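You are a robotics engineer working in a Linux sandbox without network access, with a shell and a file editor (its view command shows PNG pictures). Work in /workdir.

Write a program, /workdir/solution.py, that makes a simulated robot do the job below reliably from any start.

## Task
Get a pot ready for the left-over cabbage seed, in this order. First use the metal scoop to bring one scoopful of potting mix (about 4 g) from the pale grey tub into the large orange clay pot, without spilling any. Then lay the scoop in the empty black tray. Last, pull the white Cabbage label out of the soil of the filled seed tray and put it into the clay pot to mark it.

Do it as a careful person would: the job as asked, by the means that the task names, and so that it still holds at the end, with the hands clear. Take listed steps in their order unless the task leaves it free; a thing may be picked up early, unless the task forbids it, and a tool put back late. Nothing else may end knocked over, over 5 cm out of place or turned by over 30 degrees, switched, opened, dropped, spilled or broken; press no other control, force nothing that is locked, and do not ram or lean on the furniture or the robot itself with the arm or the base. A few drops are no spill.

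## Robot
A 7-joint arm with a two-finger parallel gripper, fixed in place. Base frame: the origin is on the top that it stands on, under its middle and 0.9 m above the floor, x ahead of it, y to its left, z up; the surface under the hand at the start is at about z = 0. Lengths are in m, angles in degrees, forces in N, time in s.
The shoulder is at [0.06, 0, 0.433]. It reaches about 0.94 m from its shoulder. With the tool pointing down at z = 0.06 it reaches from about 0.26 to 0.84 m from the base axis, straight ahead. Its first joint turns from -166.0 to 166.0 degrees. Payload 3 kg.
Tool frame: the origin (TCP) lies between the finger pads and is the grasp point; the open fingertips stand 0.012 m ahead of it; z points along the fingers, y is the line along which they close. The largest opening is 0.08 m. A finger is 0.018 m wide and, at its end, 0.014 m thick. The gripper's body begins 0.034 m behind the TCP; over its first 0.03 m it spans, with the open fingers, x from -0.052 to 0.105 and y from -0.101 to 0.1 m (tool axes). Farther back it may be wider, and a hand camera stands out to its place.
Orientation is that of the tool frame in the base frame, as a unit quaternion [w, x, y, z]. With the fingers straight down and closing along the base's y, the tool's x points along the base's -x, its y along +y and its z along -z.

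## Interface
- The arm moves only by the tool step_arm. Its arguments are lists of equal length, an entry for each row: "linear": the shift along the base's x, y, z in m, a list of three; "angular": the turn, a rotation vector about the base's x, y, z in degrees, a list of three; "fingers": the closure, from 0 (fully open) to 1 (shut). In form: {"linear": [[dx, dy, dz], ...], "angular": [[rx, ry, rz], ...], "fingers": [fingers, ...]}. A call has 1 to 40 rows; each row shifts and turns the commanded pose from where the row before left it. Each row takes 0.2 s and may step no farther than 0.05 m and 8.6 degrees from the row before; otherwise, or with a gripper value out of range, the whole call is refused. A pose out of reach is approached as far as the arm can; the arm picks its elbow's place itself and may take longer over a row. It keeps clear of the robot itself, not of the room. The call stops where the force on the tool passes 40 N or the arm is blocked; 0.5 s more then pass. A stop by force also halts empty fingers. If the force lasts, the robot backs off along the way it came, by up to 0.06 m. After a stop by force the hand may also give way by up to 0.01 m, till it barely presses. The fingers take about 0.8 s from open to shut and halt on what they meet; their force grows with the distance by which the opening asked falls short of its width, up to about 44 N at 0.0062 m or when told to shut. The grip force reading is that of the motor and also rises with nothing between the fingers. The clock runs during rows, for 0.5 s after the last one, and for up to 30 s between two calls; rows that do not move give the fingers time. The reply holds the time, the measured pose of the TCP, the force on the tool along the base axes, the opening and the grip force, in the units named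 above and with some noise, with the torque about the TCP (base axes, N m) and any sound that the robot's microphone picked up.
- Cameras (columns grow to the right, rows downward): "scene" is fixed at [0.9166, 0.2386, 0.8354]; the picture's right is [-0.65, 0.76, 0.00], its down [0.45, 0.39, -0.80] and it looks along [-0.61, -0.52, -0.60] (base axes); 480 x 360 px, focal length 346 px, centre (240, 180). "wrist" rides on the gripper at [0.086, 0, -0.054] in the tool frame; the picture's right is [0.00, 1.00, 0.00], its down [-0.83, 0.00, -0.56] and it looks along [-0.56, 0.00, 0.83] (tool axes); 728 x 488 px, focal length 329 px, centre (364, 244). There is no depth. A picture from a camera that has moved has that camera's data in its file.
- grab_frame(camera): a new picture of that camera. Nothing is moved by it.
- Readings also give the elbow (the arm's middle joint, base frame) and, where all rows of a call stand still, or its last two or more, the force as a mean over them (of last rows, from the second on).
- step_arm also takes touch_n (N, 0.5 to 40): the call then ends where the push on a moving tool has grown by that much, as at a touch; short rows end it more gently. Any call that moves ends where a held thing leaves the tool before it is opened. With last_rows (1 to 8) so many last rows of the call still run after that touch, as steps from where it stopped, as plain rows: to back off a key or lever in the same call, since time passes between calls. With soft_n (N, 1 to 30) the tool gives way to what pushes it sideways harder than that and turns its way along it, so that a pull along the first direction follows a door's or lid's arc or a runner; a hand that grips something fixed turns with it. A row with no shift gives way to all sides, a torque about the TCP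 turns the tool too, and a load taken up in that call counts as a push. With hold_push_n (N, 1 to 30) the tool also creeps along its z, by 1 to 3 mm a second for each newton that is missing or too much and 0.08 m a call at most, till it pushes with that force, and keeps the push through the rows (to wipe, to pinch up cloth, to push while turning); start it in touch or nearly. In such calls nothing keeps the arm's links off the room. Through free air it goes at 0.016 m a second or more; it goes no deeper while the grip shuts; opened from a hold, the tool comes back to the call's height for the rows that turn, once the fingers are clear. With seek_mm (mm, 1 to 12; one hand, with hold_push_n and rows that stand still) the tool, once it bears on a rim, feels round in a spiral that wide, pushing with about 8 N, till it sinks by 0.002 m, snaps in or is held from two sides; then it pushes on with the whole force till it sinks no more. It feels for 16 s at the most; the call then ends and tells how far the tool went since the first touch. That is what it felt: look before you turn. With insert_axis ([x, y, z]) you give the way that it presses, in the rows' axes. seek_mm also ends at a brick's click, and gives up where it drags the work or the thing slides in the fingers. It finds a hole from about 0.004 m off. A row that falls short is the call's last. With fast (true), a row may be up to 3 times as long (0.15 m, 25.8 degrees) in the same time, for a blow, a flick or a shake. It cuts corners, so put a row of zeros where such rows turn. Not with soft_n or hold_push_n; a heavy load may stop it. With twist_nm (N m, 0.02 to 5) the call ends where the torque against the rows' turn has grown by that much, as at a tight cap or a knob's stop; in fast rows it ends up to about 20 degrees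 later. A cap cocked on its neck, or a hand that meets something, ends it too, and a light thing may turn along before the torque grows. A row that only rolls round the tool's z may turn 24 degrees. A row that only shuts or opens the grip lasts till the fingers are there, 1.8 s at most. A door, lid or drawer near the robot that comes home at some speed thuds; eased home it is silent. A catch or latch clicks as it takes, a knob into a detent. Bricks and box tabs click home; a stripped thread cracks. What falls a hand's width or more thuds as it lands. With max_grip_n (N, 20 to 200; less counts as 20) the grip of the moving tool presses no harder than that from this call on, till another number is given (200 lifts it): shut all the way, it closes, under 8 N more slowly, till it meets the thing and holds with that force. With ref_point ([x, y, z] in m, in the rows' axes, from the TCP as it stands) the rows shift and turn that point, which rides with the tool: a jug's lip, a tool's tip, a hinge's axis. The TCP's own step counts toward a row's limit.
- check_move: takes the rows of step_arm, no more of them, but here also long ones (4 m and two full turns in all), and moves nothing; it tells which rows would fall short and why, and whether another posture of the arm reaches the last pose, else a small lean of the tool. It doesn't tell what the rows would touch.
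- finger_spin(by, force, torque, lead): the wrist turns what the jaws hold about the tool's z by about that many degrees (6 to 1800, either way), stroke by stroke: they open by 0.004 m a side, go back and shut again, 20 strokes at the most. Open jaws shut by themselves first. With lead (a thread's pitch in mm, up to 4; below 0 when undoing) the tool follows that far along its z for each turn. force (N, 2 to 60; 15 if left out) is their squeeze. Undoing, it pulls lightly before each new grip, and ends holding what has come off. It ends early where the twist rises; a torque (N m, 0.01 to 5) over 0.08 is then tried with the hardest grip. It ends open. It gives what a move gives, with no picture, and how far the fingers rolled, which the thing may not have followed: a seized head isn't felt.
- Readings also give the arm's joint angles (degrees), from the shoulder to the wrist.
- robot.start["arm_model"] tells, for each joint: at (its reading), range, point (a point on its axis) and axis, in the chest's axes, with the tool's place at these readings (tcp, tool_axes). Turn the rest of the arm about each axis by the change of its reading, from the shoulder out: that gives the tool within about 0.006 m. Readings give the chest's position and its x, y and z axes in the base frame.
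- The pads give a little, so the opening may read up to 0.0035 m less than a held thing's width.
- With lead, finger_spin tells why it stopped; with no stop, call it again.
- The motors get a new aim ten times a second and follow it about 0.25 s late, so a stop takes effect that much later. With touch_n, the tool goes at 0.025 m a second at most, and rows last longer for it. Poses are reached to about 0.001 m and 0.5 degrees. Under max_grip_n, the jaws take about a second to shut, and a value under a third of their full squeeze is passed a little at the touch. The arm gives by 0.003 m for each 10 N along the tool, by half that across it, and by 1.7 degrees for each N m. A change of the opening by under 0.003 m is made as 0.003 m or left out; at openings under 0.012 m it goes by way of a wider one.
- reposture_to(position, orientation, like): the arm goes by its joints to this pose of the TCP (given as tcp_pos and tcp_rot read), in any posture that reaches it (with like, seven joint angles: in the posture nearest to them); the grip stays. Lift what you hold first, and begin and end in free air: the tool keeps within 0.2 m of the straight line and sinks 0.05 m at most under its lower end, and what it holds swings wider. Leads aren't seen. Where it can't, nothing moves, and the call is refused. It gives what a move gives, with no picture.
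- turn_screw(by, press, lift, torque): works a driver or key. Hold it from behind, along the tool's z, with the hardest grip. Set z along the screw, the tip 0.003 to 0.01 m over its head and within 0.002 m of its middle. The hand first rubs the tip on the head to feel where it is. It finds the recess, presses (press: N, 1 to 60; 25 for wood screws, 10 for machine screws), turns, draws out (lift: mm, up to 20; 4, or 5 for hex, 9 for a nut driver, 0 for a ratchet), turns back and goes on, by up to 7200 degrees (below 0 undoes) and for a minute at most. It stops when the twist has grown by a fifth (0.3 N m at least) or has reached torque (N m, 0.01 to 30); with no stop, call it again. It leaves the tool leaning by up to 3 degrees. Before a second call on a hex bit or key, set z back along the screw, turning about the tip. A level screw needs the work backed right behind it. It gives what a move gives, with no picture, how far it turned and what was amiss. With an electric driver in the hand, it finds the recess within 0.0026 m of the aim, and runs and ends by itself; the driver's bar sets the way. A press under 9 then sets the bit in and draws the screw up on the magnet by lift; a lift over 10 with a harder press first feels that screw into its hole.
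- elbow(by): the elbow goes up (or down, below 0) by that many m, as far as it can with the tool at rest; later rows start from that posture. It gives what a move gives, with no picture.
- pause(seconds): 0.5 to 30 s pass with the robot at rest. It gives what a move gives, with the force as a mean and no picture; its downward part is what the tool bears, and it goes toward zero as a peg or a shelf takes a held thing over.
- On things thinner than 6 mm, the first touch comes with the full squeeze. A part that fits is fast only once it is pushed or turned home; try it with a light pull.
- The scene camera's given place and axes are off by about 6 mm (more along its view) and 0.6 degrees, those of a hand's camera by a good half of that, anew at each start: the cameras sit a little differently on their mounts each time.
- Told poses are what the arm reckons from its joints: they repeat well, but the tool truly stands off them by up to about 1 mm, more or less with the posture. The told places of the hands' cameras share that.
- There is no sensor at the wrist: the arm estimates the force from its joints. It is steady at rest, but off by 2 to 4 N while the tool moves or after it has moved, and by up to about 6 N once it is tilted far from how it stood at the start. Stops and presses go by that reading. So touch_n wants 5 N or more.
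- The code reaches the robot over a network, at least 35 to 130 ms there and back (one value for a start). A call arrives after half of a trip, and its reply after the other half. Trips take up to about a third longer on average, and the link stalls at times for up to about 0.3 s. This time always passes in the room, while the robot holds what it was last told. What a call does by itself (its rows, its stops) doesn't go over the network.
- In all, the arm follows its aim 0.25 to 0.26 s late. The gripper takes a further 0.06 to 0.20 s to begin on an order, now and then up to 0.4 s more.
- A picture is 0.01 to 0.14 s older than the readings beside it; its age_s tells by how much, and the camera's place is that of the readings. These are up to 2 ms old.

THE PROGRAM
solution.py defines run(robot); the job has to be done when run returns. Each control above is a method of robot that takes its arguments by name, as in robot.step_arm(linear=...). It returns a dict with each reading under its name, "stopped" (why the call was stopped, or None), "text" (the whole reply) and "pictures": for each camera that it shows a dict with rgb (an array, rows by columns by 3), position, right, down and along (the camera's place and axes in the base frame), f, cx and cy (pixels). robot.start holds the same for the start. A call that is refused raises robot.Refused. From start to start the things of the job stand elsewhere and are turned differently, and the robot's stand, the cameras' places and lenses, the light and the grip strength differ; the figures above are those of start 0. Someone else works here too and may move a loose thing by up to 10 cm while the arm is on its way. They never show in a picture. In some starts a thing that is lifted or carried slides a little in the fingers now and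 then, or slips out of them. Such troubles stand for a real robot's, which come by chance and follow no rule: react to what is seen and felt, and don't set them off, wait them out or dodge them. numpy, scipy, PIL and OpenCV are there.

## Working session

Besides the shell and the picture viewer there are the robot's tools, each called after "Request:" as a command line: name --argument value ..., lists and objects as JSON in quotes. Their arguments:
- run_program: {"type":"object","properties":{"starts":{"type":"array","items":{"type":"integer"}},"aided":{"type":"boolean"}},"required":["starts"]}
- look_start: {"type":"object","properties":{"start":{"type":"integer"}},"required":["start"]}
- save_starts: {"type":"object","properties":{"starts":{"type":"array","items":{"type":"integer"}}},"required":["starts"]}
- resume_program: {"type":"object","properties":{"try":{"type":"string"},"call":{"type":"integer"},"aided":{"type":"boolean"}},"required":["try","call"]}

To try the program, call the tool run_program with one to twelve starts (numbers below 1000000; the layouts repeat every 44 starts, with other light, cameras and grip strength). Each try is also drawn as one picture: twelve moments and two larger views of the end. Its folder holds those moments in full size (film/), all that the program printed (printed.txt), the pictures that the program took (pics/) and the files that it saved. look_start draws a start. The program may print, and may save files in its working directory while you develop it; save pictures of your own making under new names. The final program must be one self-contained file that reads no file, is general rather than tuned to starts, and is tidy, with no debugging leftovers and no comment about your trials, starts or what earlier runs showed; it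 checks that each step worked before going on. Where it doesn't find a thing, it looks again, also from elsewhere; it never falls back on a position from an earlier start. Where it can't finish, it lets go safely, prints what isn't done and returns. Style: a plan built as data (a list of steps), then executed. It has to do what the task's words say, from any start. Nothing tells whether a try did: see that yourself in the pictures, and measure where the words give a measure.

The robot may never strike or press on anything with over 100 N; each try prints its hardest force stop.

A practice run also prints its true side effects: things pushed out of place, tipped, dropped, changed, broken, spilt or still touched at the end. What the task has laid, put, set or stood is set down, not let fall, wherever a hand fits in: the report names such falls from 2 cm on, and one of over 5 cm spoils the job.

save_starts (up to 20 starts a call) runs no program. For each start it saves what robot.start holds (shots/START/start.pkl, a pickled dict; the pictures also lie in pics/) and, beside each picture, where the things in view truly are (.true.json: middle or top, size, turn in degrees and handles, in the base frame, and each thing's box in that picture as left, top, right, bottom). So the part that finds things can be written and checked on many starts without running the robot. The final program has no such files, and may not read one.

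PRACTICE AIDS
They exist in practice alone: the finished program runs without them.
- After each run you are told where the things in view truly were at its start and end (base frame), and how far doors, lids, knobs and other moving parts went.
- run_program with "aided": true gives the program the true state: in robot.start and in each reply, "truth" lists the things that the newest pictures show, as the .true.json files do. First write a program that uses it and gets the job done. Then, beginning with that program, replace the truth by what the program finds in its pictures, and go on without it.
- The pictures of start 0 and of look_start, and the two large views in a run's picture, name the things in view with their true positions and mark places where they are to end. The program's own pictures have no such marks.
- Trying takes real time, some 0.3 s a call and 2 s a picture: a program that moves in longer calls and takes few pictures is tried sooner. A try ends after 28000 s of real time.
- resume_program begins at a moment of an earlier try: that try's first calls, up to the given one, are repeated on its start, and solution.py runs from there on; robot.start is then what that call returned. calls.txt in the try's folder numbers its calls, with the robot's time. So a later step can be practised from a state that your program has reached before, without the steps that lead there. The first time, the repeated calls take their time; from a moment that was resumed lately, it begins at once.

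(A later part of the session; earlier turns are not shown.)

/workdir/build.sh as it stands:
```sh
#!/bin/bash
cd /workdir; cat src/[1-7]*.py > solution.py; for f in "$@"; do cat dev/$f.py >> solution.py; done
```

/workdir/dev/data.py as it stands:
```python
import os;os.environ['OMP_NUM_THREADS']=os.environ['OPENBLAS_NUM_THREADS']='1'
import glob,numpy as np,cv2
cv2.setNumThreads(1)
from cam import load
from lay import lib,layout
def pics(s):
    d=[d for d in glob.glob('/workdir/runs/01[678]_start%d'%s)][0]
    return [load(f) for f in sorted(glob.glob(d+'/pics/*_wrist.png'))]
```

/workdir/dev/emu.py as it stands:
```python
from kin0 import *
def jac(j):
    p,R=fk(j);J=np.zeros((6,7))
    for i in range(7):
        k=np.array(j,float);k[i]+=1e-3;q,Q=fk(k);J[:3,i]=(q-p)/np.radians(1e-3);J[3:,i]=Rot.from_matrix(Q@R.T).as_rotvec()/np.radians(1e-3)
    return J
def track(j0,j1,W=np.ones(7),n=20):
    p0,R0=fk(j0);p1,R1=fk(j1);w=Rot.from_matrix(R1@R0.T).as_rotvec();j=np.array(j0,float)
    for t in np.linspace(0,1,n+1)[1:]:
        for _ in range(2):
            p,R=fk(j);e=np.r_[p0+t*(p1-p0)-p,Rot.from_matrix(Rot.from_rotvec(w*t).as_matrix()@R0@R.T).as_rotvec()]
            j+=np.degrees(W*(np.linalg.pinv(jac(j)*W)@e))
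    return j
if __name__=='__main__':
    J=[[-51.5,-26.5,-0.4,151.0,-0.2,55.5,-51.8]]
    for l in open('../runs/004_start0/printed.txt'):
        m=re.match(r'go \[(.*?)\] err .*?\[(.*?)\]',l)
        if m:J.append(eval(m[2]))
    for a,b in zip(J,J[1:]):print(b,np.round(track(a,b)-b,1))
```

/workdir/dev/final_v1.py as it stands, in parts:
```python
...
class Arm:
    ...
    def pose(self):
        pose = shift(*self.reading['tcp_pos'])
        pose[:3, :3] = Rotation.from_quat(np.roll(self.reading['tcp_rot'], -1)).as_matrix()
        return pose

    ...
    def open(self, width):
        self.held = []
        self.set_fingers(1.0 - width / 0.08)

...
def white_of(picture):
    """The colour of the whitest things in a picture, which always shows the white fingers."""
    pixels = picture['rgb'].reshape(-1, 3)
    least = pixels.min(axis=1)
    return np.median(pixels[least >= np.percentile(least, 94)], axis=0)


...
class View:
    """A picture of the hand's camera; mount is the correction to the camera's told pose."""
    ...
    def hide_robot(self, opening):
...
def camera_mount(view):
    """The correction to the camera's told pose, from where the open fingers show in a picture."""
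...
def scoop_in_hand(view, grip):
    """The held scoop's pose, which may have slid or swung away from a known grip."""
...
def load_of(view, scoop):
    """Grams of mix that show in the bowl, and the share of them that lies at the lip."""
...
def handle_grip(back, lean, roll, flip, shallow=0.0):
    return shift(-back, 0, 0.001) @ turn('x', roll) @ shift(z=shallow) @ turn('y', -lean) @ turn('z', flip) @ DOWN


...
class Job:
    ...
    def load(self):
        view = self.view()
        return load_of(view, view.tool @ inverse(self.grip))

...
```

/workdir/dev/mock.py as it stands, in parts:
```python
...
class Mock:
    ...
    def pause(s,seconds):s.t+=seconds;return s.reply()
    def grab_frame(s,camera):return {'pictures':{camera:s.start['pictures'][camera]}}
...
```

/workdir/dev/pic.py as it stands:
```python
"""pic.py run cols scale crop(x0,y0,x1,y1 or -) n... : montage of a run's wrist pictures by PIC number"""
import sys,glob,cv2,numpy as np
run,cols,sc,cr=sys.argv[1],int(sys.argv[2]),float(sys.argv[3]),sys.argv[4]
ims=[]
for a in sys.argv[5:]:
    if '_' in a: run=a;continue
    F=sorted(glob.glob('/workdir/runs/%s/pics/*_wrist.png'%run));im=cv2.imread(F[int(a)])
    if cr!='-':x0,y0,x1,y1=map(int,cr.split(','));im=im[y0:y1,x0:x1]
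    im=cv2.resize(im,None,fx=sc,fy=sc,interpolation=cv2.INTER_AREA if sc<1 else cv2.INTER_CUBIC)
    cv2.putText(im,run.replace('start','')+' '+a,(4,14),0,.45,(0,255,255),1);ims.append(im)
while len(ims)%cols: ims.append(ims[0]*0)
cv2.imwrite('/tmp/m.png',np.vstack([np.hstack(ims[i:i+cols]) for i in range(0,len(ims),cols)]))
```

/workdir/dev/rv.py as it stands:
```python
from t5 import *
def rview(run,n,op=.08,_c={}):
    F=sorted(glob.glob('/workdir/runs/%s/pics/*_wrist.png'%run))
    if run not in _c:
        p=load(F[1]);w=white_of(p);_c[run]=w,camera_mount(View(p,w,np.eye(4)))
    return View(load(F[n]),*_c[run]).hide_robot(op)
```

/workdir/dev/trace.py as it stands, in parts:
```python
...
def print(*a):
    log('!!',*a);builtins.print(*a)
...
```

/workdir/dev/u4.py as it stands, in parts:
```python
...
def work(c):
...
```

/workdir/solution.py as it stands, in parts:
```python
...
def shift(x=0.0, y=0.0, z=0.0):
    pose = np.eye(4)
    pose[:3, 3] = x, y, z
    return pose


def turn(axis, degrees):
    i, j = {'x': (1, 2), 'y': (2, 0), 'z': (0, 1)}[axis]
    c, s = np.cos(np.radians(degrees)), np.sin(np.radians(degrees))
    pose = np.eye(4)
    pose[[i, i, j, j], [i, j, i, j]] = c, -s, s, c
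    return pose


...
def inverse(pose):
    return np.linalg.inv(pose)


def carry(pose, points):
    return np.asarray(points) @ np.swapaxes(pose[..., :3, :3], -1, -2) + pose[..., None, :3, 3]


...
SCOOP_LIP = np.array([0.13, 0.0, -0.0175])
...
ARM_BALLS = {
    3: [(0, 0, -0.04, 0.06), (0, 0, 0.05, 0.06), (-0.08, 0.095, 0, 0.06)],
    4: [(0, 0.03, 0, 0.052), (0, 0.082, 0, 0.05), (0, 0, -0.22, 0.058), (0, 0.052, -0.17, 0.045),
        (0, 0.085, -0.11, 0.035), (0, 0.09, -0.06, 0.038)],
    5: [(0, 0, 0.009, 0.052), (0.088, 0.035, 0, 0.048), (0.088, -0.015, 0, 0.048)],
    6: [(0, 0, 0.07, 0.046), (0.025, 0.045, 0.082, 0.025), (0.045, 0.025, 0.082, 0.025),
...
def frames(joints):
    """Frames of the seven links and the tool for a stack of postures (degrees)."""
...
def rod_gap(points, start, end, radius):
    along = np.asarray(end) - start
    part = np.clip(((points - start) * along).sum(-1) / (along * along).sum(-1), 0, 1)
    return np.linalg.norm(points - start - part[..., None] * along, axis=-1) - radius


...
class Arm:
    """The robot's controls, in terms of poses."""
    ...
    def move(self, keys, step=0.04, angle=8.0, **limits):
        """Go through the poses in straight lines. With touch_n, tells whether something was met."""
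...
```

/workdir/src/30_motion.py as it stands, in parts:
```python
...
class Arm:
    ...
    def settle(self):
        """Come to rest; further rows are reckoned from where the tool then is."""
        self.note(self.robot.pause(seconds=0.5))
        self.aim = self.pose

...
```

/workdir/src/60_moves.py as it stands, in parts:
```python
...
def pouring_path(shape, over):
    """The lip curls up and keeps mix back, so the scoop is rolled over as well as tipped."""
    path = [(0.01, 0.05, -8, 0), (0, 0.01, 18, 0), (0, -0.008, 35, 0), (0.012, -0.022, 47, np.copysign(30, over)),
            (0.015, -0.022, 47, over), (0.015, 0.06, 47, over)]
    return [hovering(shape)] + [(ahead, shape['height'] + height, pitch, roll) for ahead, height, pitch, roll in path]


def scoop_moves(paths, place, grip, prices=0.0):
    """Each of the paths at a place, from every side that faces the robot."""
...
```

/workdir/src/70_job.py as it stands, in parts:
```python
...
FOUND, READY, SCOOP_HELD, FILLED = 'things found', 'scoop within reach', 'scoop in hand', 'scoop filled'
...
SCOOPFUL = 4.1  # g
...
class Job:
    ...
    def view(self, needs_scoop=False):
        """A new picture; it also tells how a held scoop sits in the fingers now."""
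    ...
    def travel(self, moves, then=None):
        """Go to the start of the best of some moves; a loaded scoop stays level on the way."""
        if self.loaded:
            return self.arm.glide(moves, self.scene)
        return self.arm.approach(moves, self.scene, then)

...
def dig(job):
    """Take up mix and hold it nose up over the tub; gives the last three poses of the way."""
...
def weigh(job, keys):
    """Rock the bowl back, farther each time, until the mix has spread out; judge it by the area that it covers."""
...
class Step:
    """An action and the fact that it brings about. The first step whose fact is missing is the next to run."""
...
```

View /tmp/m.png

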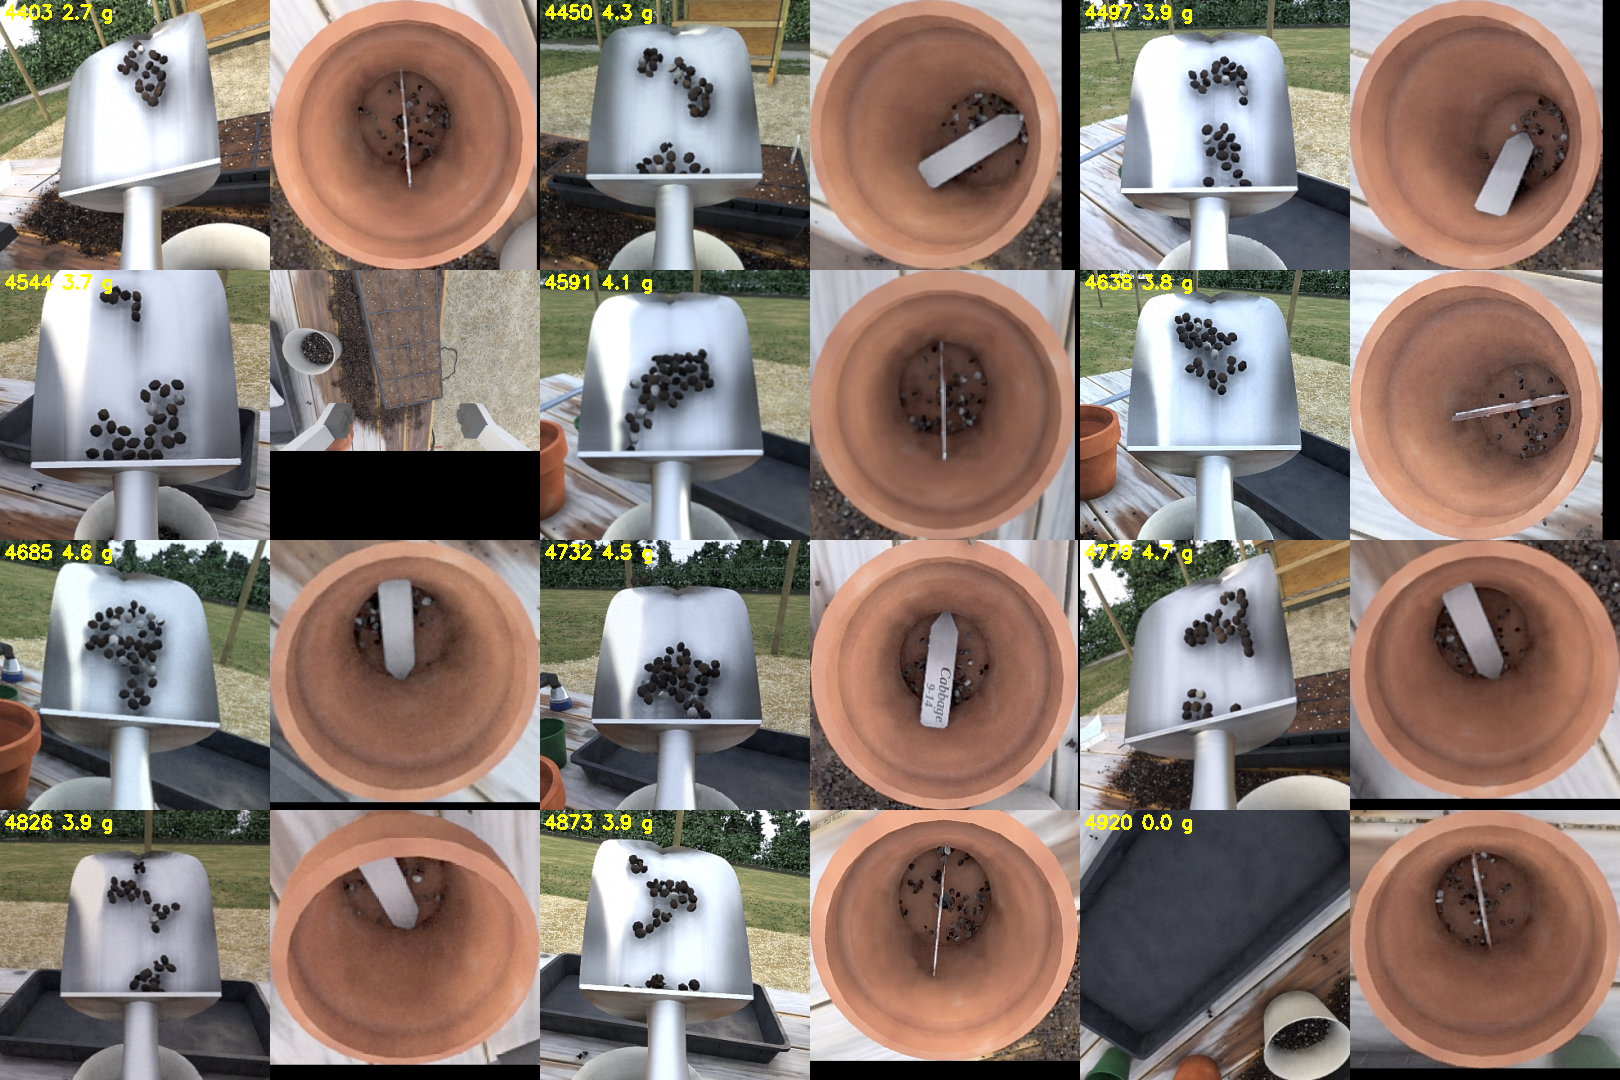

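```bash
cd /workdir && grep -l -i "spil" -r runs --include=*.txt --include=*.json 2>/dev/null | head -5; grep -h -i -E "GRAIN_(MASS|WEIGHT)|per grain|g each|grams" dev/final_v1.py dev/t*.py dev/run*.py 2>/dev/null | cut -c1-170 | head -8; ls runs/044_start4403; python3 - <<'E'
import sys,glob,json,cv2,numpy as np
exec(''.join(open(f).read() for f in sorted(glob.glob('/workdir/src/[1-7]*.py'))))
for s in(4403,4920,4544):
    F=sorted(glob.glob('/workdir/runs/044_start%d/pics/*_wrist.png'%s))
    def pic(f):
        j=json.load(open(f[:-4]+'.json'));j['rgb']=cv2.imread(f)[...,::-1];return j
    P=[pic(f) for f in F];white=white_of(P[1]);mount=camera_mount(View(P[1],white,np.eye(4)))
    out=[]
    if s==4544:print(len(F));continue
    for i,p in enumerate(P):
        v=View(p,white,mount)
        if abs(v.tool[2,2])<.35 and v.tool[2,3]>.15 and i>4:
            v.hide_robot(.021)
            fit=max((scoop_in_hand(v,handle_grip(b,57,r,180)) for r in(0,-20,20) for b in(.05,.043)),key=lambda f:f.edge)
            out.append('%d:%.1f(e%.2f p%.0f)'%(i,load_of(v,fit.pose)[0],fit.edge,np.degrees(np.arcsin(-fit.pose[2,0]))))
    print(s,*out[-12:])
E
```

```text
MIX_PER_AREA = 6450.0  # grams of spread mix to a square metre of what its dark grains hide
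    """Grams of mix that show in the bowl, and the share of them that lies at the lip."""
    grams = (dark * area).sum(axis=1) * MIX_PER_AREA
    return grams.sum(), grams[x > 0.108].sum() / (grams.sum() + 0.1)
        grams = weigh(job, dig(job))
        if abs(grams - SCOOPFUL) < min(0.45 + 0.04 * job.digs, 0.75):
        job.lip_height = np.clip(job.lip_height + np.clip((grams - SCOOPFUL) * 0.0009, -0.003, 0.003), 0.016, 0.04)
        grams, at_lip = job.load()
calls.txt
film
film.png
pics
printed.txt
solution.py
4403 48:0.0(e0.74 p-8) 49:0.0(e0.63 p-8) 51:4.4(e0.71 p-30) 52:4.5(e0.77 p-30) 53:4.7(e0.66 p-29) 54:3.9(e0.63 p-30) 55:3.2(e0.55 p-29) 56:3.3(e0.66 p-29) 57:5.4(e0.56 p-39) 58:5.5(e0.53 p-39) 59:3.4(e0.44 p-4) 61:0.1(e0.51 p-17)
4920 33:4.4(e0.80 p-29) 34:4.5(e0.79 p-29) 35:4.7(e0.75 p-29) 36:5.3(e0.76 p-29) 37:5.3(e0.79 p-8) 41:0.0(e0.81 p-9) 43:4.4(e0.83 p-30) 44:4.4(e0.80 p-29) 45:4.4(e0.80 p-30) 46:3.8(e0.74 p-30) 47:4.0(e0.74 p-29) 48:4.4(e0.61 p-10)
54
```

```bash
cd /workdir && grep -n -i -E "grain|6450|mass| g\b" dev/t*.py dev/e*.py dev/run*.py dev/data.py dev/emu.py dev/mock.py dev/base.py dev/rv.py 2>/dev/null | cut -c1-190 | head -14; python3 -c "
import json,glob
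j=json.load(open(glob.glob('shots/0/pics/*scene*.true.json')[0]));print(str(j)[:900])"; python3 dev/pic.py 044_start4544 3 0.5 - 50 51 52
```

```text
dev/t16.py:5:    floor = carry(scoop, bowl_point(x[:, None], np.linspace(-0.7, 0.7, 80)) + [0, 0, GRAIN_WIDTH / 2])
dev/t16.py:17:    g = dark * area / (np.pi / 4 * GRAIN_WIDTH ** 2)
dev/t16.py:19:    return g.sum(),(g*c).sum(),g[x>.108].sum()/(g.sum()+1),np.hstack([light*2.5,bare*2.5,dark*255])[::-1].clip(0,255).astype('u1')
dev/t17.py:5:    floor = carry(scoop, bowl_point(x[:, None], np.linspace(-0.7, 0.7, 80)) + [0, 0, GRAIN_WIDTH / 2])
dev/t17.py:13:    return x,light,shown,ahead,area/(np.pi / 4 * GRAIN_WIDTH ** 2)
dev/t17.py:18:    grain=np.median(np.r_[light[shown & (light < 0.42 * bare)], [0.22 * top] * 100]) if mode else 0
dev/t17.py:19:    dark = shown * ramp((light-grain) / (bare-grain), th+.07, th-.07)
dev/t18.py:5:    floor = carry(scoop, bowl_point(x[:, None], np.linspace(-0.7, 0.7, 80)) + [0, 0, GRAIN_WIDTH / 2])
dev/t18.py:13:    return x,light,shown,ahead,area/(np.pi / 4 * GRAIN_WIDTH ** 2)
dev/t18.py:21:    grain=np.median(np.r_[light[shown & (light < 0.42 * bare)], [0.18 * top] * 100])
dev/t18.py:22:    dark = shown * ramp((light-grain) / (bare-grain), th+.07, th-.07)
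dev/t29.py:10:    P=np.vstack([bowl_point(x,a) for a in(-.7,.7)]+[bowl_point(.1255,np.linspace(-.7,.7,12))])+[0,0,GRAIN_WIDTH/2]
dev/trace.py:34:    r=_load(v,s);log(' load %.2f g lip %.2f pitch %.1f'%(*r[:2],np.degrees(np.arcsin(-s[2,0]))));return r
dev/run6.py:11:    G,pr=label_grips();T=sc['label']@G
{'time_s': 0.0, 'things': [{'name': 'potting scoop', 'centre': [0.328, 0.006, 0.021], 'size': [0.219, 0.075, 0.041], 'yaw': 102.0, 'tilt': 0, 'foot_top_z': [0.0, 0.041], 'handles': [[0.313, 0.07, 0.025]], 'box': [276, 264, 354, 303]}, {'name': 'potting mix tub', 'centre': [0.397, -0.303, 0.056], 'size': [0.156, 0.152, 0.112], 'yaw': -98.0, 'tilt': 0, 'foot_top_z': [0.0, 0.112], 'box': [187, 209, 240, 267]}, {'name': 'clay plant pot', 'centre': [0.376, -0.776, 0.07], 'size': [0.155, 0.151, 0.14], 'yaw': 163.0, 'tilt': 0, 'foot_top_z': [0.0, 0.14], 'box': [101, 147, 146, 197]}, {'name': 'spare flat', 'centre': [0.09, -0.45, 0.029], 'size': [0.54, 0.275, 0.057], 'yaw': -90.0, 'tilt': 0, 'foot_top_z': [0.0, 0.057], 'box': [170, 139, 321, 232]}, {'name': 'cabbage label', 'centre': [0.785, -0.512, 0.09], 'size': [0.1, 0.024, 0.002], 'yaw': -81.0, 'tilt': 89, 'foot_top_z': [0.04, 0.14], 'box': 
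```

View /tmp/m.png

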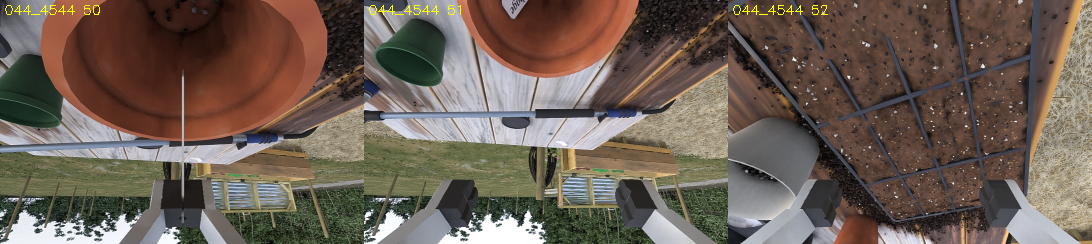

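```bash
cd /workdir && awk '{printf "%s:%s ", $1, substr($4,1,4)}' runs/044_start4638/calls.txt | cut -c1-1500; echo; python3 - <<'E'
import glob,json,numpy as np
F=sorted(glob.glob('/workdir/runs/044_start4638/pics/*_wrist.json'))
for i,f in enumerate(F[:26]):
    j=json.load(open(f));print(i,np.round(j['position'],2).tolist(),'%.2f'%j['along'][2],end=' | ')
E
grep -n grab_frame runs/044_start4638/calls.txt | awk -F: '{printf "%d=%s ", NR,$1}'
```

```text
1:grab 2:paus 3:grab 4:chec 5:step 6:chec 7:paus 8:grab 9:chec 10:step 11:chec 12:paus 13:grab 14:chec 15:step 16:chec 17:paus 18:grab 19:chec 20:step 21:chec 22:paus 23:grab 24:chec 25:step 26:chec 27:paus 28:grab 29:chec 30:step 31:chec 32:paus 33:grab 34:step 35:step 36:paus 37:grab 38:step 39:step 40:step 41:paus 42:grab 43:chec 44:step 45:chec 46:paus 47:grab 48:step 49:paus 50:grab 51:step 52:step 53:step 54:step 55:paus 56:grab 57:step 58:paus 59:grab 60:step 61:paus 62:grab 63:step 64:paus 65:grab 66:step 67:paus 68:grab 69:step 70:chec 71:step 72:paus 73:grab 74:step 75:paus 76:grab 77:step 78:step 79:paus 80:step 81:paus 82:grab 83:chec 84:step 85:chec 86:paus 87:grab 88:step 89:paus 90:grab 91:step 92:step 93:step 94:step 95:paus 96:grab 97:chec 98:step 99:chec 100:paus 101:grab 102:chec 103:step 104:chec 105:paus 106:grab 107:chec 108:step 109:chec 110:paus 111:grab 112:chec 113:step 114:chec 115:paus 116:grab 117:chec 118:step 119:chec 120:paus 121:grab 122:chec 123:step 124:chec 125:paus 126:grab 127:step 128:step 129:step 130:step 131:step 132:chec 133:step 134:chec 135:paus 136:grab 137:step 138:paus 139:grab 140:step 141:step 142:step 143:step 144:step 145:paus 146:grab 147:chec 148:step 149:chec 150:paus 151:grab 152:step 

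0 [0.33, 0.25, 0.43] -0.83 | 1 [0.33, 0.25, 0.43] -0.83 | 2 [0.33, 0.25, 0.43] -0.83 | 3 [0.45, 0.28, 0.65] -0.98 | 4 [0.42, 0.42, 0.65] -0.97 | 5 [0.44, 0.13, 0.5] -0.99 | 6 [0.6, -0.1, 0.65] -0.97 | 7 [0.36, 0.09, 0.33] -0.99 | 8 [0.3, 0.11, 0.23] -0.88 | 9 [0.3, 0.12, 0.16] -0.88 | 10 [0.3, 0.11, 0.23] -0.89 | 11 [0.48, 0.27, 0.26] -0.84 | 12 [0.59, 0.19, 0.34] -0.80 | 13 [0.44, 0.32, 0.35] -0.58 | 14 [0.44, 0.31, 0.35] -0.59 | 15 [0.44, 0.32, 0.35] -0.58 | 16 [0.44, 0.32, 0.35] -0.58 | 17 [0.44, 0.32, 0.35] -0.58 | 18 [0.82, 0.3, 0.29] -0.83 | 19 [0.83, 0.31, 0.32] -0.99 | 20 [0.79, 0.34, 0.28] -0.85 | 21 [0.58, -0.11, 0.28] -0.92 | 22 [0.59, -0.11, 0.2] -0.91 | 23 [0.59, -0.11, 0.28] -0.91 | 24 [0.37, 0.42, 0.55] -0.96 | 25 [0.42, 0.46, 0.38] -0.77 | 1=1 2=3 3=8 4=13 5=18 6=23 7=28 8=33 9=37 10=42 11=47 12=50 13=56 14=59 15=62 16=65 17=68 18=73 19=76 20=82 21=87 22=90 23=96 24=101 25=106 26=111 27=116 28=121 29=126 30=136 31=139 32=146 33=151 
```

```bash
cd /workdir && cat > dev/exp12.py <<'E'


def run(robot):
    arm = Arm(robot)
    arm.fingers = 1.0
    grip = handle_grip(.05, 57, 0, 180)
    scoop = arm.aim @ inverse(grip)
    lip = carry(scoop, [SCOOP_LIP])[0]
    goal = shift(0.62 - lip[0], -0.11 - lip[1], 0) @ scoop
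    arm.move([goal @ grip], 0.02)
    arm.move([shift(z=-0.06) @ goal @ grip], 0.02)
    goal = shift(z=-0.06) @ goal
    for pitch, roll in ((30, 0), (55, 30), (60, 90), (60, 130)):
        arm.move([goal @ shift(*SCOOP_LIP) @ turn('y', pitch) @ shift(*-SCOOP_LIP) @ turn('x', roll) @ grip], 0.01, 4)
    robot.pause(seconds=2)
    robot.grab_frame(camera='wrist')
E
cp solution.py dev/final_v2.py; ./build.sh exp12
```

```text
(no output)
```

Request:
resume_program --try "044_start4638" --call 69

```text
start 4638: the program ran to its end; ended at 117 s after 8 calls; force stops 0; side effects: scoop is still touched; picture: runs/045_start4638/film.png
truly, at the start (base frame, m): potting scoop middle [0.271, 0.044, 0.021], turned 93.0 degrees; potting mix tub middle [0.585, 0.183, 0.056], turned 73.0 degrees; clay plant pot middle [0.915, 0.204, 0.07], turned -56.0 degrees; spare flat middle [0.6, -0.11, 0.029], turned 0.0 degrees; cabbage label middle [0.662, 0.585, 0.09], turned 9.0 degrees; cabbage cell insert middle [0.435, 0.502, 0.043], turned 9.0 degrees; cabbage seed tray middle [0.435, 0.502, 0.029], turned 9.0 degrees
truly, at the end (base frame, m): potting scoop middle [0.578, -0.064, 0.243], turned 136.0 degrees; potting mix tub middle [0.585, 0.183, 0.056], turned 73.0 degrees; clay plant pot middle [0.915, 0.204, 0.07], turned -56.0 degrees; spare flat middle [0.6, -0.11, 0.029], turned 0.0 degrees; cabbage label middle [0.662, 0.585, 0.09], turned 9.0 degrees
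```

```bash
cd /workdir && cp dev/final_v2.py solution.py; ls runs/045_start4638 runs/045_start4638/pics runs/045_start4638/film | tr '\n' ' '; ls -la dev/exp*.py dev/t1[4-9].py | awk '{print $6,$7,$8,$9}' | tr '\n' ';'; head -c 1500 dev/t18.py
```

```text
runs/045_start4638: calls.txt film film.png pics printed.txt solution.py  runs/045_start4638/film: 00_0s.png 01_11s.png 02_19s.png 03_39s.png 04_51s.png 05_56s.png 06_69s.png 07_77s.png 08_88s.png 09_101s.png 10_107s.png 11_117s.png  runs/045_start4638/pics: 095_wrist.json 095_wrist.png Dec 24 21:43 dev/exp1.py;Dec 25 09:51 dev/exp10.py;Dec 25 11:27 dev/exp11.py;Dec 25 12:51 dev/exp12.py;Dec 24 23:00 dev/exp2.py;Dec 24 23:31 dev/exp3.py;Dec 25 01:35 dev/exp4.py;Dec 25 04:24 dev/exp5.py;Dec 25 04:49 dev/exp6.py;Dec 25 05:38 dev/exp7.py;Dec 25 06:19 dev/exp8.py;Dec 25 07:03 dev/exp9.py;Dec 25 00:18 dev/t14.py;Dec 25 00:18 dev/t15.py;Dec 25 00:19 dev/t16.py;Dec 25 00:20 dev/t17.py;Dec 25 00:20 dev/t18.py;Dec 25 01:28 dev/t19.py;from rv import *
import pickle
def prep(view,scoop):
    x = np.arange(0, 0.126, 0.0007)
    floor = carry(scoop, bowl_point(x[:, None], np.linspace(-0.7, 0.7, 80)) + [0, 0, GRAIN_WIDTH / 2])
    pixels = view.project(floor)
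    plate = view.project(carry(scoop, [(0.001, y, BOWL[0, 2]) for y in (0.03, -0.03)]))
    ahead = -((pixels - plate[0]) / (plate[1] - plate[0])).imag*.06
    shown = (pixels.imag > 1) & (ahead > .001)
    light = view.sample(view.lab, pixels)* shown[...,None]
    sight = floor - view.camera[:3, 3]
    area = np.abs((np.cross(*np.gradient(floor, axis=(0, 1))) * sight).sum(axis=-1)) / np.linalg.norm(sight, axis=-1)
    return x,light,shown,ahead,area/(np.pi / 4 * GRAIN_WIDTH ** 2)
def est(p,th,fl,k,dens,w):
    x,lab,shown,ahead,area=p
    L=lab[...,0];ref=np.median(lab[shown&(L>np.percentile(L[shown],50))],axis=0)
    warm=(lab[...,1]+lab[...,2])-(ref[1]+ref[2])*(L+16)/(ref[0]+16)
    light=(L-w*np.clip(warm,0,20))*shown
    top=np.percentile(light[shown], 80)
    bare = np.maximum(cv2.morphologyEx(light, cv2.MORPH_CLOSE, np.ones((71, 31))),fl*top)
    grain=np.median(np.r_[light[shown & (light < 0.42 * bare)], [0.18 * top] * 100])
    dark = shown * ramp((light-grain) / (bare-grain), th+.07, th-.07)
    c = cv2.GaussianBlur(dark,(0,0),sigmaX=7,sigmaY=12)
    return (dark*area*(1+k*(ahead<.005)+dens*c)).sum()
C=[('27',11,16,50),('27',34,39,30),('27',71,76,36),('27',80,86,34),('3',11,17,36),('3',21,26,38),('10',13,18,31),('10',22,26,40),('5',25,32,33),('5
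```

View /workdir/runs/045_start4638/film.png

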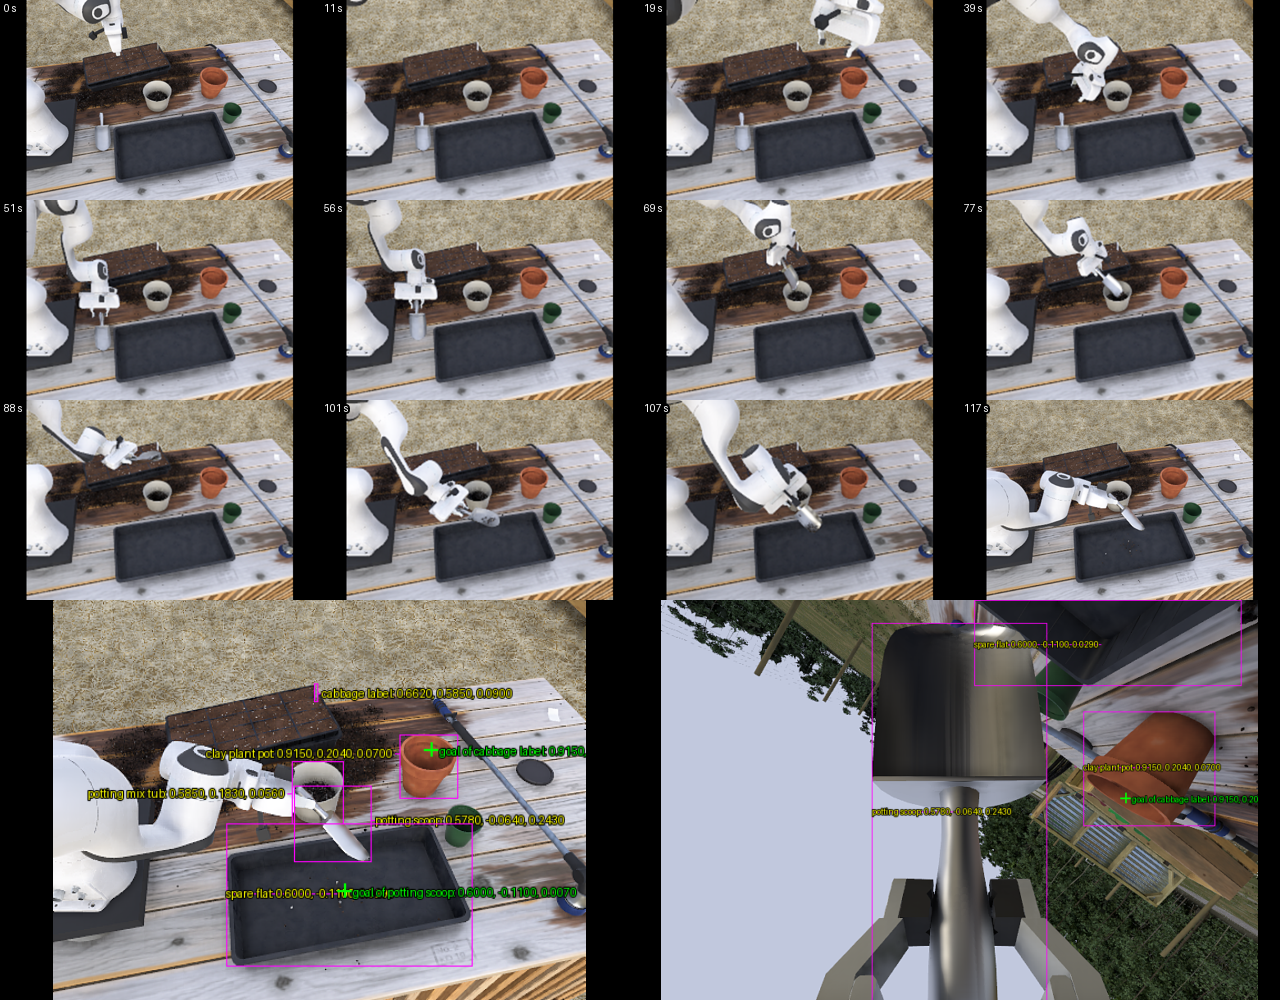

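```bash
cd /workdir && for i in 1 2 3; do echo "--- exp$i"; head -c 700 dev/exp$i.py; done; sed -i 's/shift(0.62 - lip\[0\], -0.11 - lip\[1\], 0)/shift(0.64 - lip[0], -0.33 - lip[1], 0)/' dev/exp12.py; ./build.sh exp12
```

```text
--- exp1
import pickle,time
def from_truth(T):
    T={t['name']:t for t in T}
    fl=T['spare flat'];tray=placed([*fl['centre'][:2],0],fl['yaw'])
    sc=T['potting scoop']
    return dict(tub=np.r_[T['potting mix tub']['centre'][:2],0],pot=np.r_[T['clay plant pot']['centre'][:2],0],tray=tray,
      **{'seed tray':tray@placed([-.165,.612,0],9)},label=tray@placed([.062,.695,.14],9),
      scoop=placed([*sc['centre'][:2],0],sc['yaw']+180)@shift(-.021,-.0025)@SCOOP_REST)
class A:
    def __init__(s,robot): s.r=robot;s.last=robot.start;s.f=0. if robot.start['gripper_width']>.07 else 1.
    @property
    def pose(s):
        w,x,y,z=s.last['tcp_rot'];P=shift(*s.last['tcp_pos']);P[:3,:3]=Rotation.from_quat(--- exp2
import pickle,time,builtins,os
if not os.environ.get('MOCK'):
    _log=open('log.txt','w')
    def print(*a):builtins.print(*a,file=_log,flush=True)
def from_truth(T):
    T={t['name']:t for t in T}
    fl=T['spare flat'];tray=placed([*fl['centre'][:2],0],fl['yaw'])
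    sc=T['potting scoop']
    return dict(tub=np.r_[T['potting mix tub']['centre'][:2],0],pot=np.r_[T['clay plant pot']['centre'][:2],0],tray=tray,
      **{'seed tray':tray@placed([-.165,.612,0],9)},label=tray@placed([.0632,.6955,.142],13.8),
      scoop=placed([*sc['centre'][:2],0],sc['yaw']+180)@shift(-.021,-.0014)@SCOOP_REST)
class A(Arm):
    def note(s,l):
        print('t',l['time_s'],l['tcp_pos'],l['tcp_rot'] if s.rot els--- exp3


def digging_path(height, P=42):
    return [hovering(VESSELS['tub']), (0, 0.17, 55, 0), (0, 0.06, 62, 0),
            (0.003, height, 60, 0), (0.035, height, P + 6, 0), (0.035, 0.08, P, 0),
            (0.025, 0.14, 25, 0), (0.02, 0.18, -5, 0), (0.02, 0.21, -15, 0), (0.02, 0.28, -30, 0), (0.02, 0.28, -48, 0)]


def fill_scoop(job):
    for h, P in [(.024, 42), (.020, 48), (.020, 53), (.024, 42), (.020, 48), (.020, 53), (.024, 48), (.024, 42), (.024, 48)]:
        job.view()
        moves = scoop_moves([digging_path(h, P)], job.scene['tub'], job.grip)
        keys = job.lined_up('tub', moves, then=pouring_moves(job.scene, 'pot', job.grip))
        job.arm.move(keys[1:3], 0.03)
        job.a
```

Request:
resume_program --try "044_start4638" --call 69

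```text
start 4638: the program ran to its end; ended at 117 s after 8 calls; force stops 0; side effects: spilled 3 ml or g; spilled 3 ml, and the words allow no drop; scoop is still touched; something was spilt; picture: runs/046_start4638/film.png
truly, at the start (base frame, m): potting scoop middle [0.271, 0.044, 0.021], turned 93.0 degrees; potting mix tub middle [0.585, 0.183, 0.056], turned 73.0 degrees; clay plant pot middle [0.915, 0.204, 0.07], turned -56.0 degrees; spare flat middle [0.6, -0.11, 0.029], turned 0.0 degrees; cabbage label middle [0.662, 0.585, 0.09], turned 9.0 degrees; cabbage cell insert middle [0.435, 0.502, 0.043], turned 9.0 degrees; cabbage seed tray middle [0.435, 0.502, 0.029], turned 9.0 degrees
truly, at the end (base frame, m): potting scoop middle [0.598, -0.281, 0.243], turned 137.0 degrees; potting mix tub middle [0.585, 0.183, 0.056], turned 73.0 degrees; clay plant pot middle [0.915, 0.204, 0.07], turned -56.0 degrees; spare flat middle [0.6, -0.11, 0.029], turned 0.0 degrees; cabbage label middle [0.662, 0.585, 0.09], turned 9.0 degrees
```

```bash
cd /workdir && cat > dev/exp13.py <<'E'


def fill_scoop(job):
    total = 0
    job.scene['spot'] = shift(0.86, 0.43)
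    for n in range(9):
        job.view()
        grams = weigh(job, dig(job))
        total += grams
        job.lip_height = np.clip(job.lip_height + np.clip((grams - SCOOPFUL) * 0.0007, -0.003, 0.003) - 0.001, 0.016, 0.04)
        paths = [pouring_path(dict(height=0.11), over) for over in (-140, 140)]
        moves = scoop_moves(paths, job.scene['spot'], job.grip)
        keys = moves[job.travel(moves)]
        job.arm.move(keys[1:3], 0.012, 4)
        job.arm.move(keys[3:5], 0.008, 3)
        job.arm.move(keys[5:6], 0.008, 6)
        job.arm.settle()
        job.arm.move([keys[6], keys[1]], 0.03)
        left = job.load()[0]
        job.loaded = False
        builtins.print('left %.1f total %.1f' % (left, total))


PLAN = PLAN[:3] + [Step(fill_scoop, FILLED, attempts=1)]
E
./build.sh trace exp13
```

```text
(no output)
```

Request:
run_program --starts '[4638,4497]' --aided true

```text
start 4638: the program ran to its end; ended at 504 s after 329 calls; force stops 0; side effects: spilled 12 ml or g; spilled 12 ml, and the words allow no drop; something was spilt; picture: runs/047_start4638/film.png
truly, at the start (base frame, m): potting scoop middle [0.271, 0.044, 0.021], turned 93.0 degrees; potting mix tub middle [0.585, 0.183, 0.056], turned 73.0 degrees; clay plant pot middle [0.915, 0.204, 0.07], turned -56.0 degrees; spare flat middle [0.6, -0.11, 0.029], turned 0.0 degrees; cabbage label middle [0.662, 0.585, 0.09], turned 9.0 degrees; cabbage cell insert middle [0.435, 0.502, 0.043], turned 9.0 degrees; cabbage seed tray middle [0.435, 0.502, 0.029], turned 9.0 degrees
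truly, at the end (base frame, m): potting scoop middle [0.281, 0.121, 0.021], turned 52.0 degrees; potting mix tub middle [0.585, 0.183, 0.056], turned 73.0 degrees; clay plant pot middle [0.915, 0.204, 0.07], turned -56.0 degrees; spare flat middle [0.6, -0.11, 0.029], turned 0.0 degrees; cabbage label middle [0.662, 0.585, 0.09], turned 9.0 degrees; cabbage cell insert middle [0.435, 0.502, 0.043], turned 9.0 degrees; cabbage seed tray middle [0.435, 0.502, 0.029], turned 9.0 degrees
truly, parts that move: wand valve turns from 0 (shut) to 90 (open) degrees: -0 at the start, -0 to -0 on the way, -0 at the end
take_scoop: it slipped out of the fingers
take_scoop: it slipped out of the fingers
take_scoop: it slipped out of the fingers
take_scoop: it slipped out of the fingers
take_scoop: it slipped out of the fingers
(w 6.5 h 28) left 0.0 total 6.5
(w 0.0 h 28) left 0.0 total 6.5
(w 5.3 h 24) left 0.0 total 11.8
(w 3.1 h 24) fill_scoop: there is no straight way there
Not done: scoop filled

start 4497: the program ran to its end; ended at 281 s after 179 calls; force stops 0; side effects: spilled 4 ml or g; spilled 4 ml, and the words allow no drop; something was spilt; picture: runs/047_start4497/film.png
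truly, at the start (base frame, m): potting scoop middle [0.227, -0.066, 0.021], turned 68.0 degrees; potting mix tub middle [0.602, 0.123, 0.056], turned 93.0 degrees; clay plant pot middle [0.864, 0.256, 0.07], turned 40.0 degrees; spare flat middle [0.6, -0.11, 0.029], turned 0.0 degrees; cabbage label middle [0.662, 0.585, 0.09], turned 9.0 degrees
truly, at the end (base frame, m): potting scoop middle [0.244, -0.036, 0.021], turned 72.0 degrees; potting mix tub middle [0.602, 0.123, 0.056], turned 93.0 degrees; clay plant pot middle [0.864, 0.256, 0.07], turned 40.0 degrees; spare flat middle [0.6, -0.11, 0.029], turned 0.0 degrees; cabbage label middle [0.659, 0.588, 0.09], turned 120.0 degrees
truly, parts that move: wand valve turns from 0 (shut) to 90 (open) degrees: -0 at the start, -0 to -0 on the way, -0 at the end
bring_scoop_into_reach: it slipped out of the fingers
bring_scoop_into_reach: it slipped out of the fingers
(w 3.7 h 28) left 0.0 total 3.7
(w 0.7 h 26) fill_scoop: there is no straight way there
Not done: scoop filled
```

```bash
cd /workdir && cp dev/final_v2.py solution.py; grep -v PIC runs/047_start4638/log.txt | awk '/^## take_scoop/{n++} n>=1&&n<=2' | cut -c1-175 | head -34; cat > dev/u9.py <<'E'
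exec(open('/workdir/dev/u4.py').read().split("def work(c)")[0])
res=[]
for f in sorted(glob.glob('runs/0[34]*/log.txt')):
    txt=open(f).read()
    m=re.search(r' fitted label \[(\S+) (\S+)',txt)
    if m:L=np.array([float(m[1]),float(m[2])])
    elif '047' in f:L=np.array([.662,.585])
    else:continue
    best=(9,)
    for blk in txt.split('## bring_label')[0].split('\n## '):
        J=np.array([eval(j) for j in re.findall(r'   t [\d.]+ \[[^]]*\] (\[[^]]*\])',blk)])
        if not len(J):continue
        ch=frames(J)
        for link,balls in ARM_BALLS.items():
            b=np.array(balls);g=(rod_gap(carry(ch[:,link],b[:,:3]),np.r_[L,.08],np.r_[L,.13],.012)-b[:,3]).min()
            best=min(best,(round(g,3),blk.split()[0],link,f[5:-8]))
    res.append(best)
print(len(res));print(*sorted(res)[:10],sep='\n')
E
python3 dev/u9.py
```

```text
## take_scoop  t 37.9 lip 0.0275
   t 42.1 [0.2661, 0.1158, 0.1363] [55.3, 22.1, -4.8, 152.1, -33.9, 61.2, -13.8] F [0.6, -0.6, -1.8] w 0.08  
   t 43.3 [0.266, 0.1158, 0.1361] [55.3, 22.1, -4.8, 152.0, -33.8, 61.2, -13.7] F [0.8, -0.5, -1.8] w 0.08  
 fitted scoop [0.2690 0.0656 0.0246 y-87.2 p0.0 r-10.8] e0.85 t0.93 s1.00 moved 1.6
   t 44.7 [0.266, 0.1158, 0.1361] [55.3, 22.1, -4.8, 152.0, -33.8, 61.2, -13.7] F [0.7, -0.5, -1.9] w 0.0439  
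   t 48.1 [0.2667, 0.1153, 0.065] [56.5, 36.8, -6.2, 146.1, -36.1, 53.2, -9.7] F [2.5, -0.4, -0.1] w 0.0439  
   t 49.1 [0.2666, 0.1152, 0.0651] [56.5, 36.8, -6.2, 146.1, -36.1, 53.2, -9.7] F [2.3, -0.2, 0.2] w 0.0439  
 fitted scoop [0.2681 0.0659 0.0246 y-87.3 p0.0 r-10.7] e0.90 t0.94 s0.97 moved 0.9
   t 51.5 [0.2662, 0.1154, 0.0261] [56.3, 44.3, -6.1, 142.1, -37.1, 49.6, -7.6] F [1.6, 0.2, 0.0] w 0.0439  
   t 52.6 [0.2663, 0.1153, 0.0262] [56.3, 44.3, -6.2, 142.1, -37.1, 49.5, -7.6] F [1.5, 0.0, 0.2] w 0.0216  
   t 54.1 [0.2663, 0.1156, 0.1106] [55.7, 27.1, -5.3, 150.6, -35.5, 57.4, -12.0] F [1.6, -0.8, -0.6] w 0.0 stopped in row 5: the held thing left the tool; the commanded pose i
!! take_scoop: it slipped out of the fingers
   t 55.3 [0.2661, 0.1155, 0.1105] [55.7, 27.2, -5.3, 150.5, -35.4, 57.6, -12.0] F [1.3, -0.7, -0.3] w 0.0437  
   t 57.0 [0.266, 0.1154, 0.2308] [55.3, 2.3, -3.3, 157.0, -31.2, 74.2, -20.8] F [1.2, -0.1, 0.1] w 0.0437  
## bring_scoop_into_reach  t 57.0 lip 0.0275
   t 61.0 [0.3889, 0.1035, 0.2315] [37.1, 13.0, -19.5, 135.6, 3.7, 75.3, -3.3] F [-0.4, -1.4, 0.2] w 0.0437  
   t 62.2 [0.3888, 0.1036, 0.2315] [37.1, 13.0, -19.5, 135.6, 3.7, 75.3, -3.3] F [0.1, -1.3, 0.3] w 0.0437  
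 found scoop [0.2566 0.0707 0.0246 y-84.9 p-0.2 r7.6] e0.78 t0.90 s1.00
## take_scoop  t 62.2 lip 0.0275
   t 66.9 [0.2524, 0.1205, 0.1354] [56.6, 22.5, -4.1, 152.0, -30.7, 61.9, -21.8] F [2.0, -0.5, -1.3] w 0.0437  
   t 68.0 [0.2524, 0.1205, 0.1352] [56.6, 22.6, -4.1, 152.0, -30.6, 61.9, -21.7] F [2.0, -0.5, -1.3] w 0.0437  
 fitted scoop [0.2577 0.0716 0.0246 y-84.9 p-0.2 r11.5] e0.84 t0.94 s0.88 moved 1.3
   t 69.0 [0.2524, 0.1205, 0.1352] [56.6, 22.6, -4.1, 152.0, -30.6, 61.9, -21.7] F [2.0, -0.5, -1.2] w 0.0437  
   t 72.4 [0.253, 0.121, 0.0655] [56.2, 37.2, -4.2, 145.4, -32.5, 55.2, -17.8] F [1.0, -0.7, -0.2] w 0.0437  
   t 73.4 [0.253, 0.1211, 0.0657] [56.2, 37.1, -4.2, 145.5, -32.5, 55.2, -17.8] F [0.9, -0.8, -0.1] w 0.0437  
 fitted scoop [0.2572 0.0715 0.0246 y-84.8 p-0.2 r10.9] e0.75 t0.87 s0.97 moved 0.4
   t 75.8 [0.2529, 0.1216, 0.0249] [56.1, 44.9, -4.2, 141.2, -33.7, 51.6, -16.2] F [1.5, -1.0, 2.2] w 0.0437  
   t 77.0 [0.2529, 0.1215, 0.0251] [56.1, 44.9, -4.3, 141.2, -33.7, 51.6, -16.2] F [1.6, -1.0, 2.3] w 0.0219  
   t 78.9 [0.253, 0.1217, 0.1356] [54.9, 22.6, -2.6, 151.6, -31.1, 62.5, -21.7] F [0.9, -0.1, -1.0] w 0.0 stopped in row 6: the held thing left the tool; the commanded pose is
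!! take_scoop: it slipped out of the fingers
   t 80.1 [0.253, 0.1217, 0.1354] [55.0, 22.7, -2.6, 151.6, -31.1, 62.5, -21.7] F [0.9, 0.0, -1.0] w 0.0444  
   t 81.8 [0.2524, 0.1214, 0.2557] [54.6, -1.5, -0.3, 156.5, -26.9, 80.0, -30.2] F [-0.2, -0.8, -1.0] w 0.0444  
## bring_scoop_into_reach  t 81.8 lip 0.0275
   t 86.1 [0.3758, 0.1149, 0.2318] [35.0, 11.5, -14.9, 137.3, 2.7, 74.7, -2.3] F [-1.0, -0.9, -0.1] w 0.0444  
69
(np.float64(-0.003), 'dig', 7, '047_start4497')
(np.float64(0.015), 'dig', 7, '047_start4638')
(np.float64(0.069), 'tip_out', 6, '040_start2145')
(np.float64(0.077), 'dig', 5, '039_start1374')
(np.float64(0.084), 'dig', 5, '040_start2235')
(np.float64(0.088), 'dig', 5, '039_start1329')
(np.float64(0.088), 'tip_out', 5, '037_start1105')
(np.float64(0.092), 'dig', 6, '043_start3501')
(np.float64(0.095), 'tip_out', 5, '040_start2325')
(np.float64(0.098), 'dig', 6, '032_start25')
```

```bash
cd /workdir && for f in runs/03[2-9]*/printed.txt runs/04[0347]*/printed.txt; do n=$(grep -c "slipped" $f); m=$(grep -c -E "bring_scoop|take_scoop|shifted|does not show as|lay_scoop" $f); echo "$n/$m"; done | sort | uniq -c | tr '\n' ';'; echo; grep -h -v -E "^Done" runs/03[9]*/printed.txt runs/04[034]*/printed.txt | sed 's/(w [0-9.]* h [0-9]*) *//g' | grep -v "^Done" | sort | uniq -c | sort -rn; grep -c "" runs/044*/calls.txt | tr '\n' ' ' | sed 's/runs.044_start//g;s/.calls.txt//g'
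```

```text
     62 0/0;     17 0/1;      2 0/2;      1 0/5;      8 1/1;      2 1/2;      2 2/2;      1 2/3;      1 3/3;      1 4/4;      1 5/5;
      7 pull_label: the label is wedged in the soil
      6 bring_scoop_into_reach: the scoop was not where it had been
      4 take_scoop: it slipped out of the fingers
      3 survey: not found: seed tray
      3 lay_scoop: the way to the tray has changed
      3 bring_scoop_into_reach: it slipped out of the fingers
      2 survey: not found: pot
      2 put_label_in_pot: the arm fell short of its aim
      2 fill_scoop: the scoop has shifted in the fingers
      1 lay_scoop: no way there was found for the arm
      1 lay_scoop: it is out of reach
      1 fill_scoop: it slipped out of the fingers
      1 bring_scoop_into_reach: the way to the scoop has changed
      1 bring_scoop_into_reach: the fingers missed the scoop
      1 bring_scoop_into_reach: something was in the way of the hand
      1 bring_label_into_reach: the seed tray is not to be seen
      1 Not done: things found, label within reach, label in hand, label in the pot, seed tray in its place, hand clear
4403:419 4450:274 4497:170 4544:277 4591:272 4638:152 4685:242 4732:244 4779:207 4826:271 4873:304 4920:274 
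```

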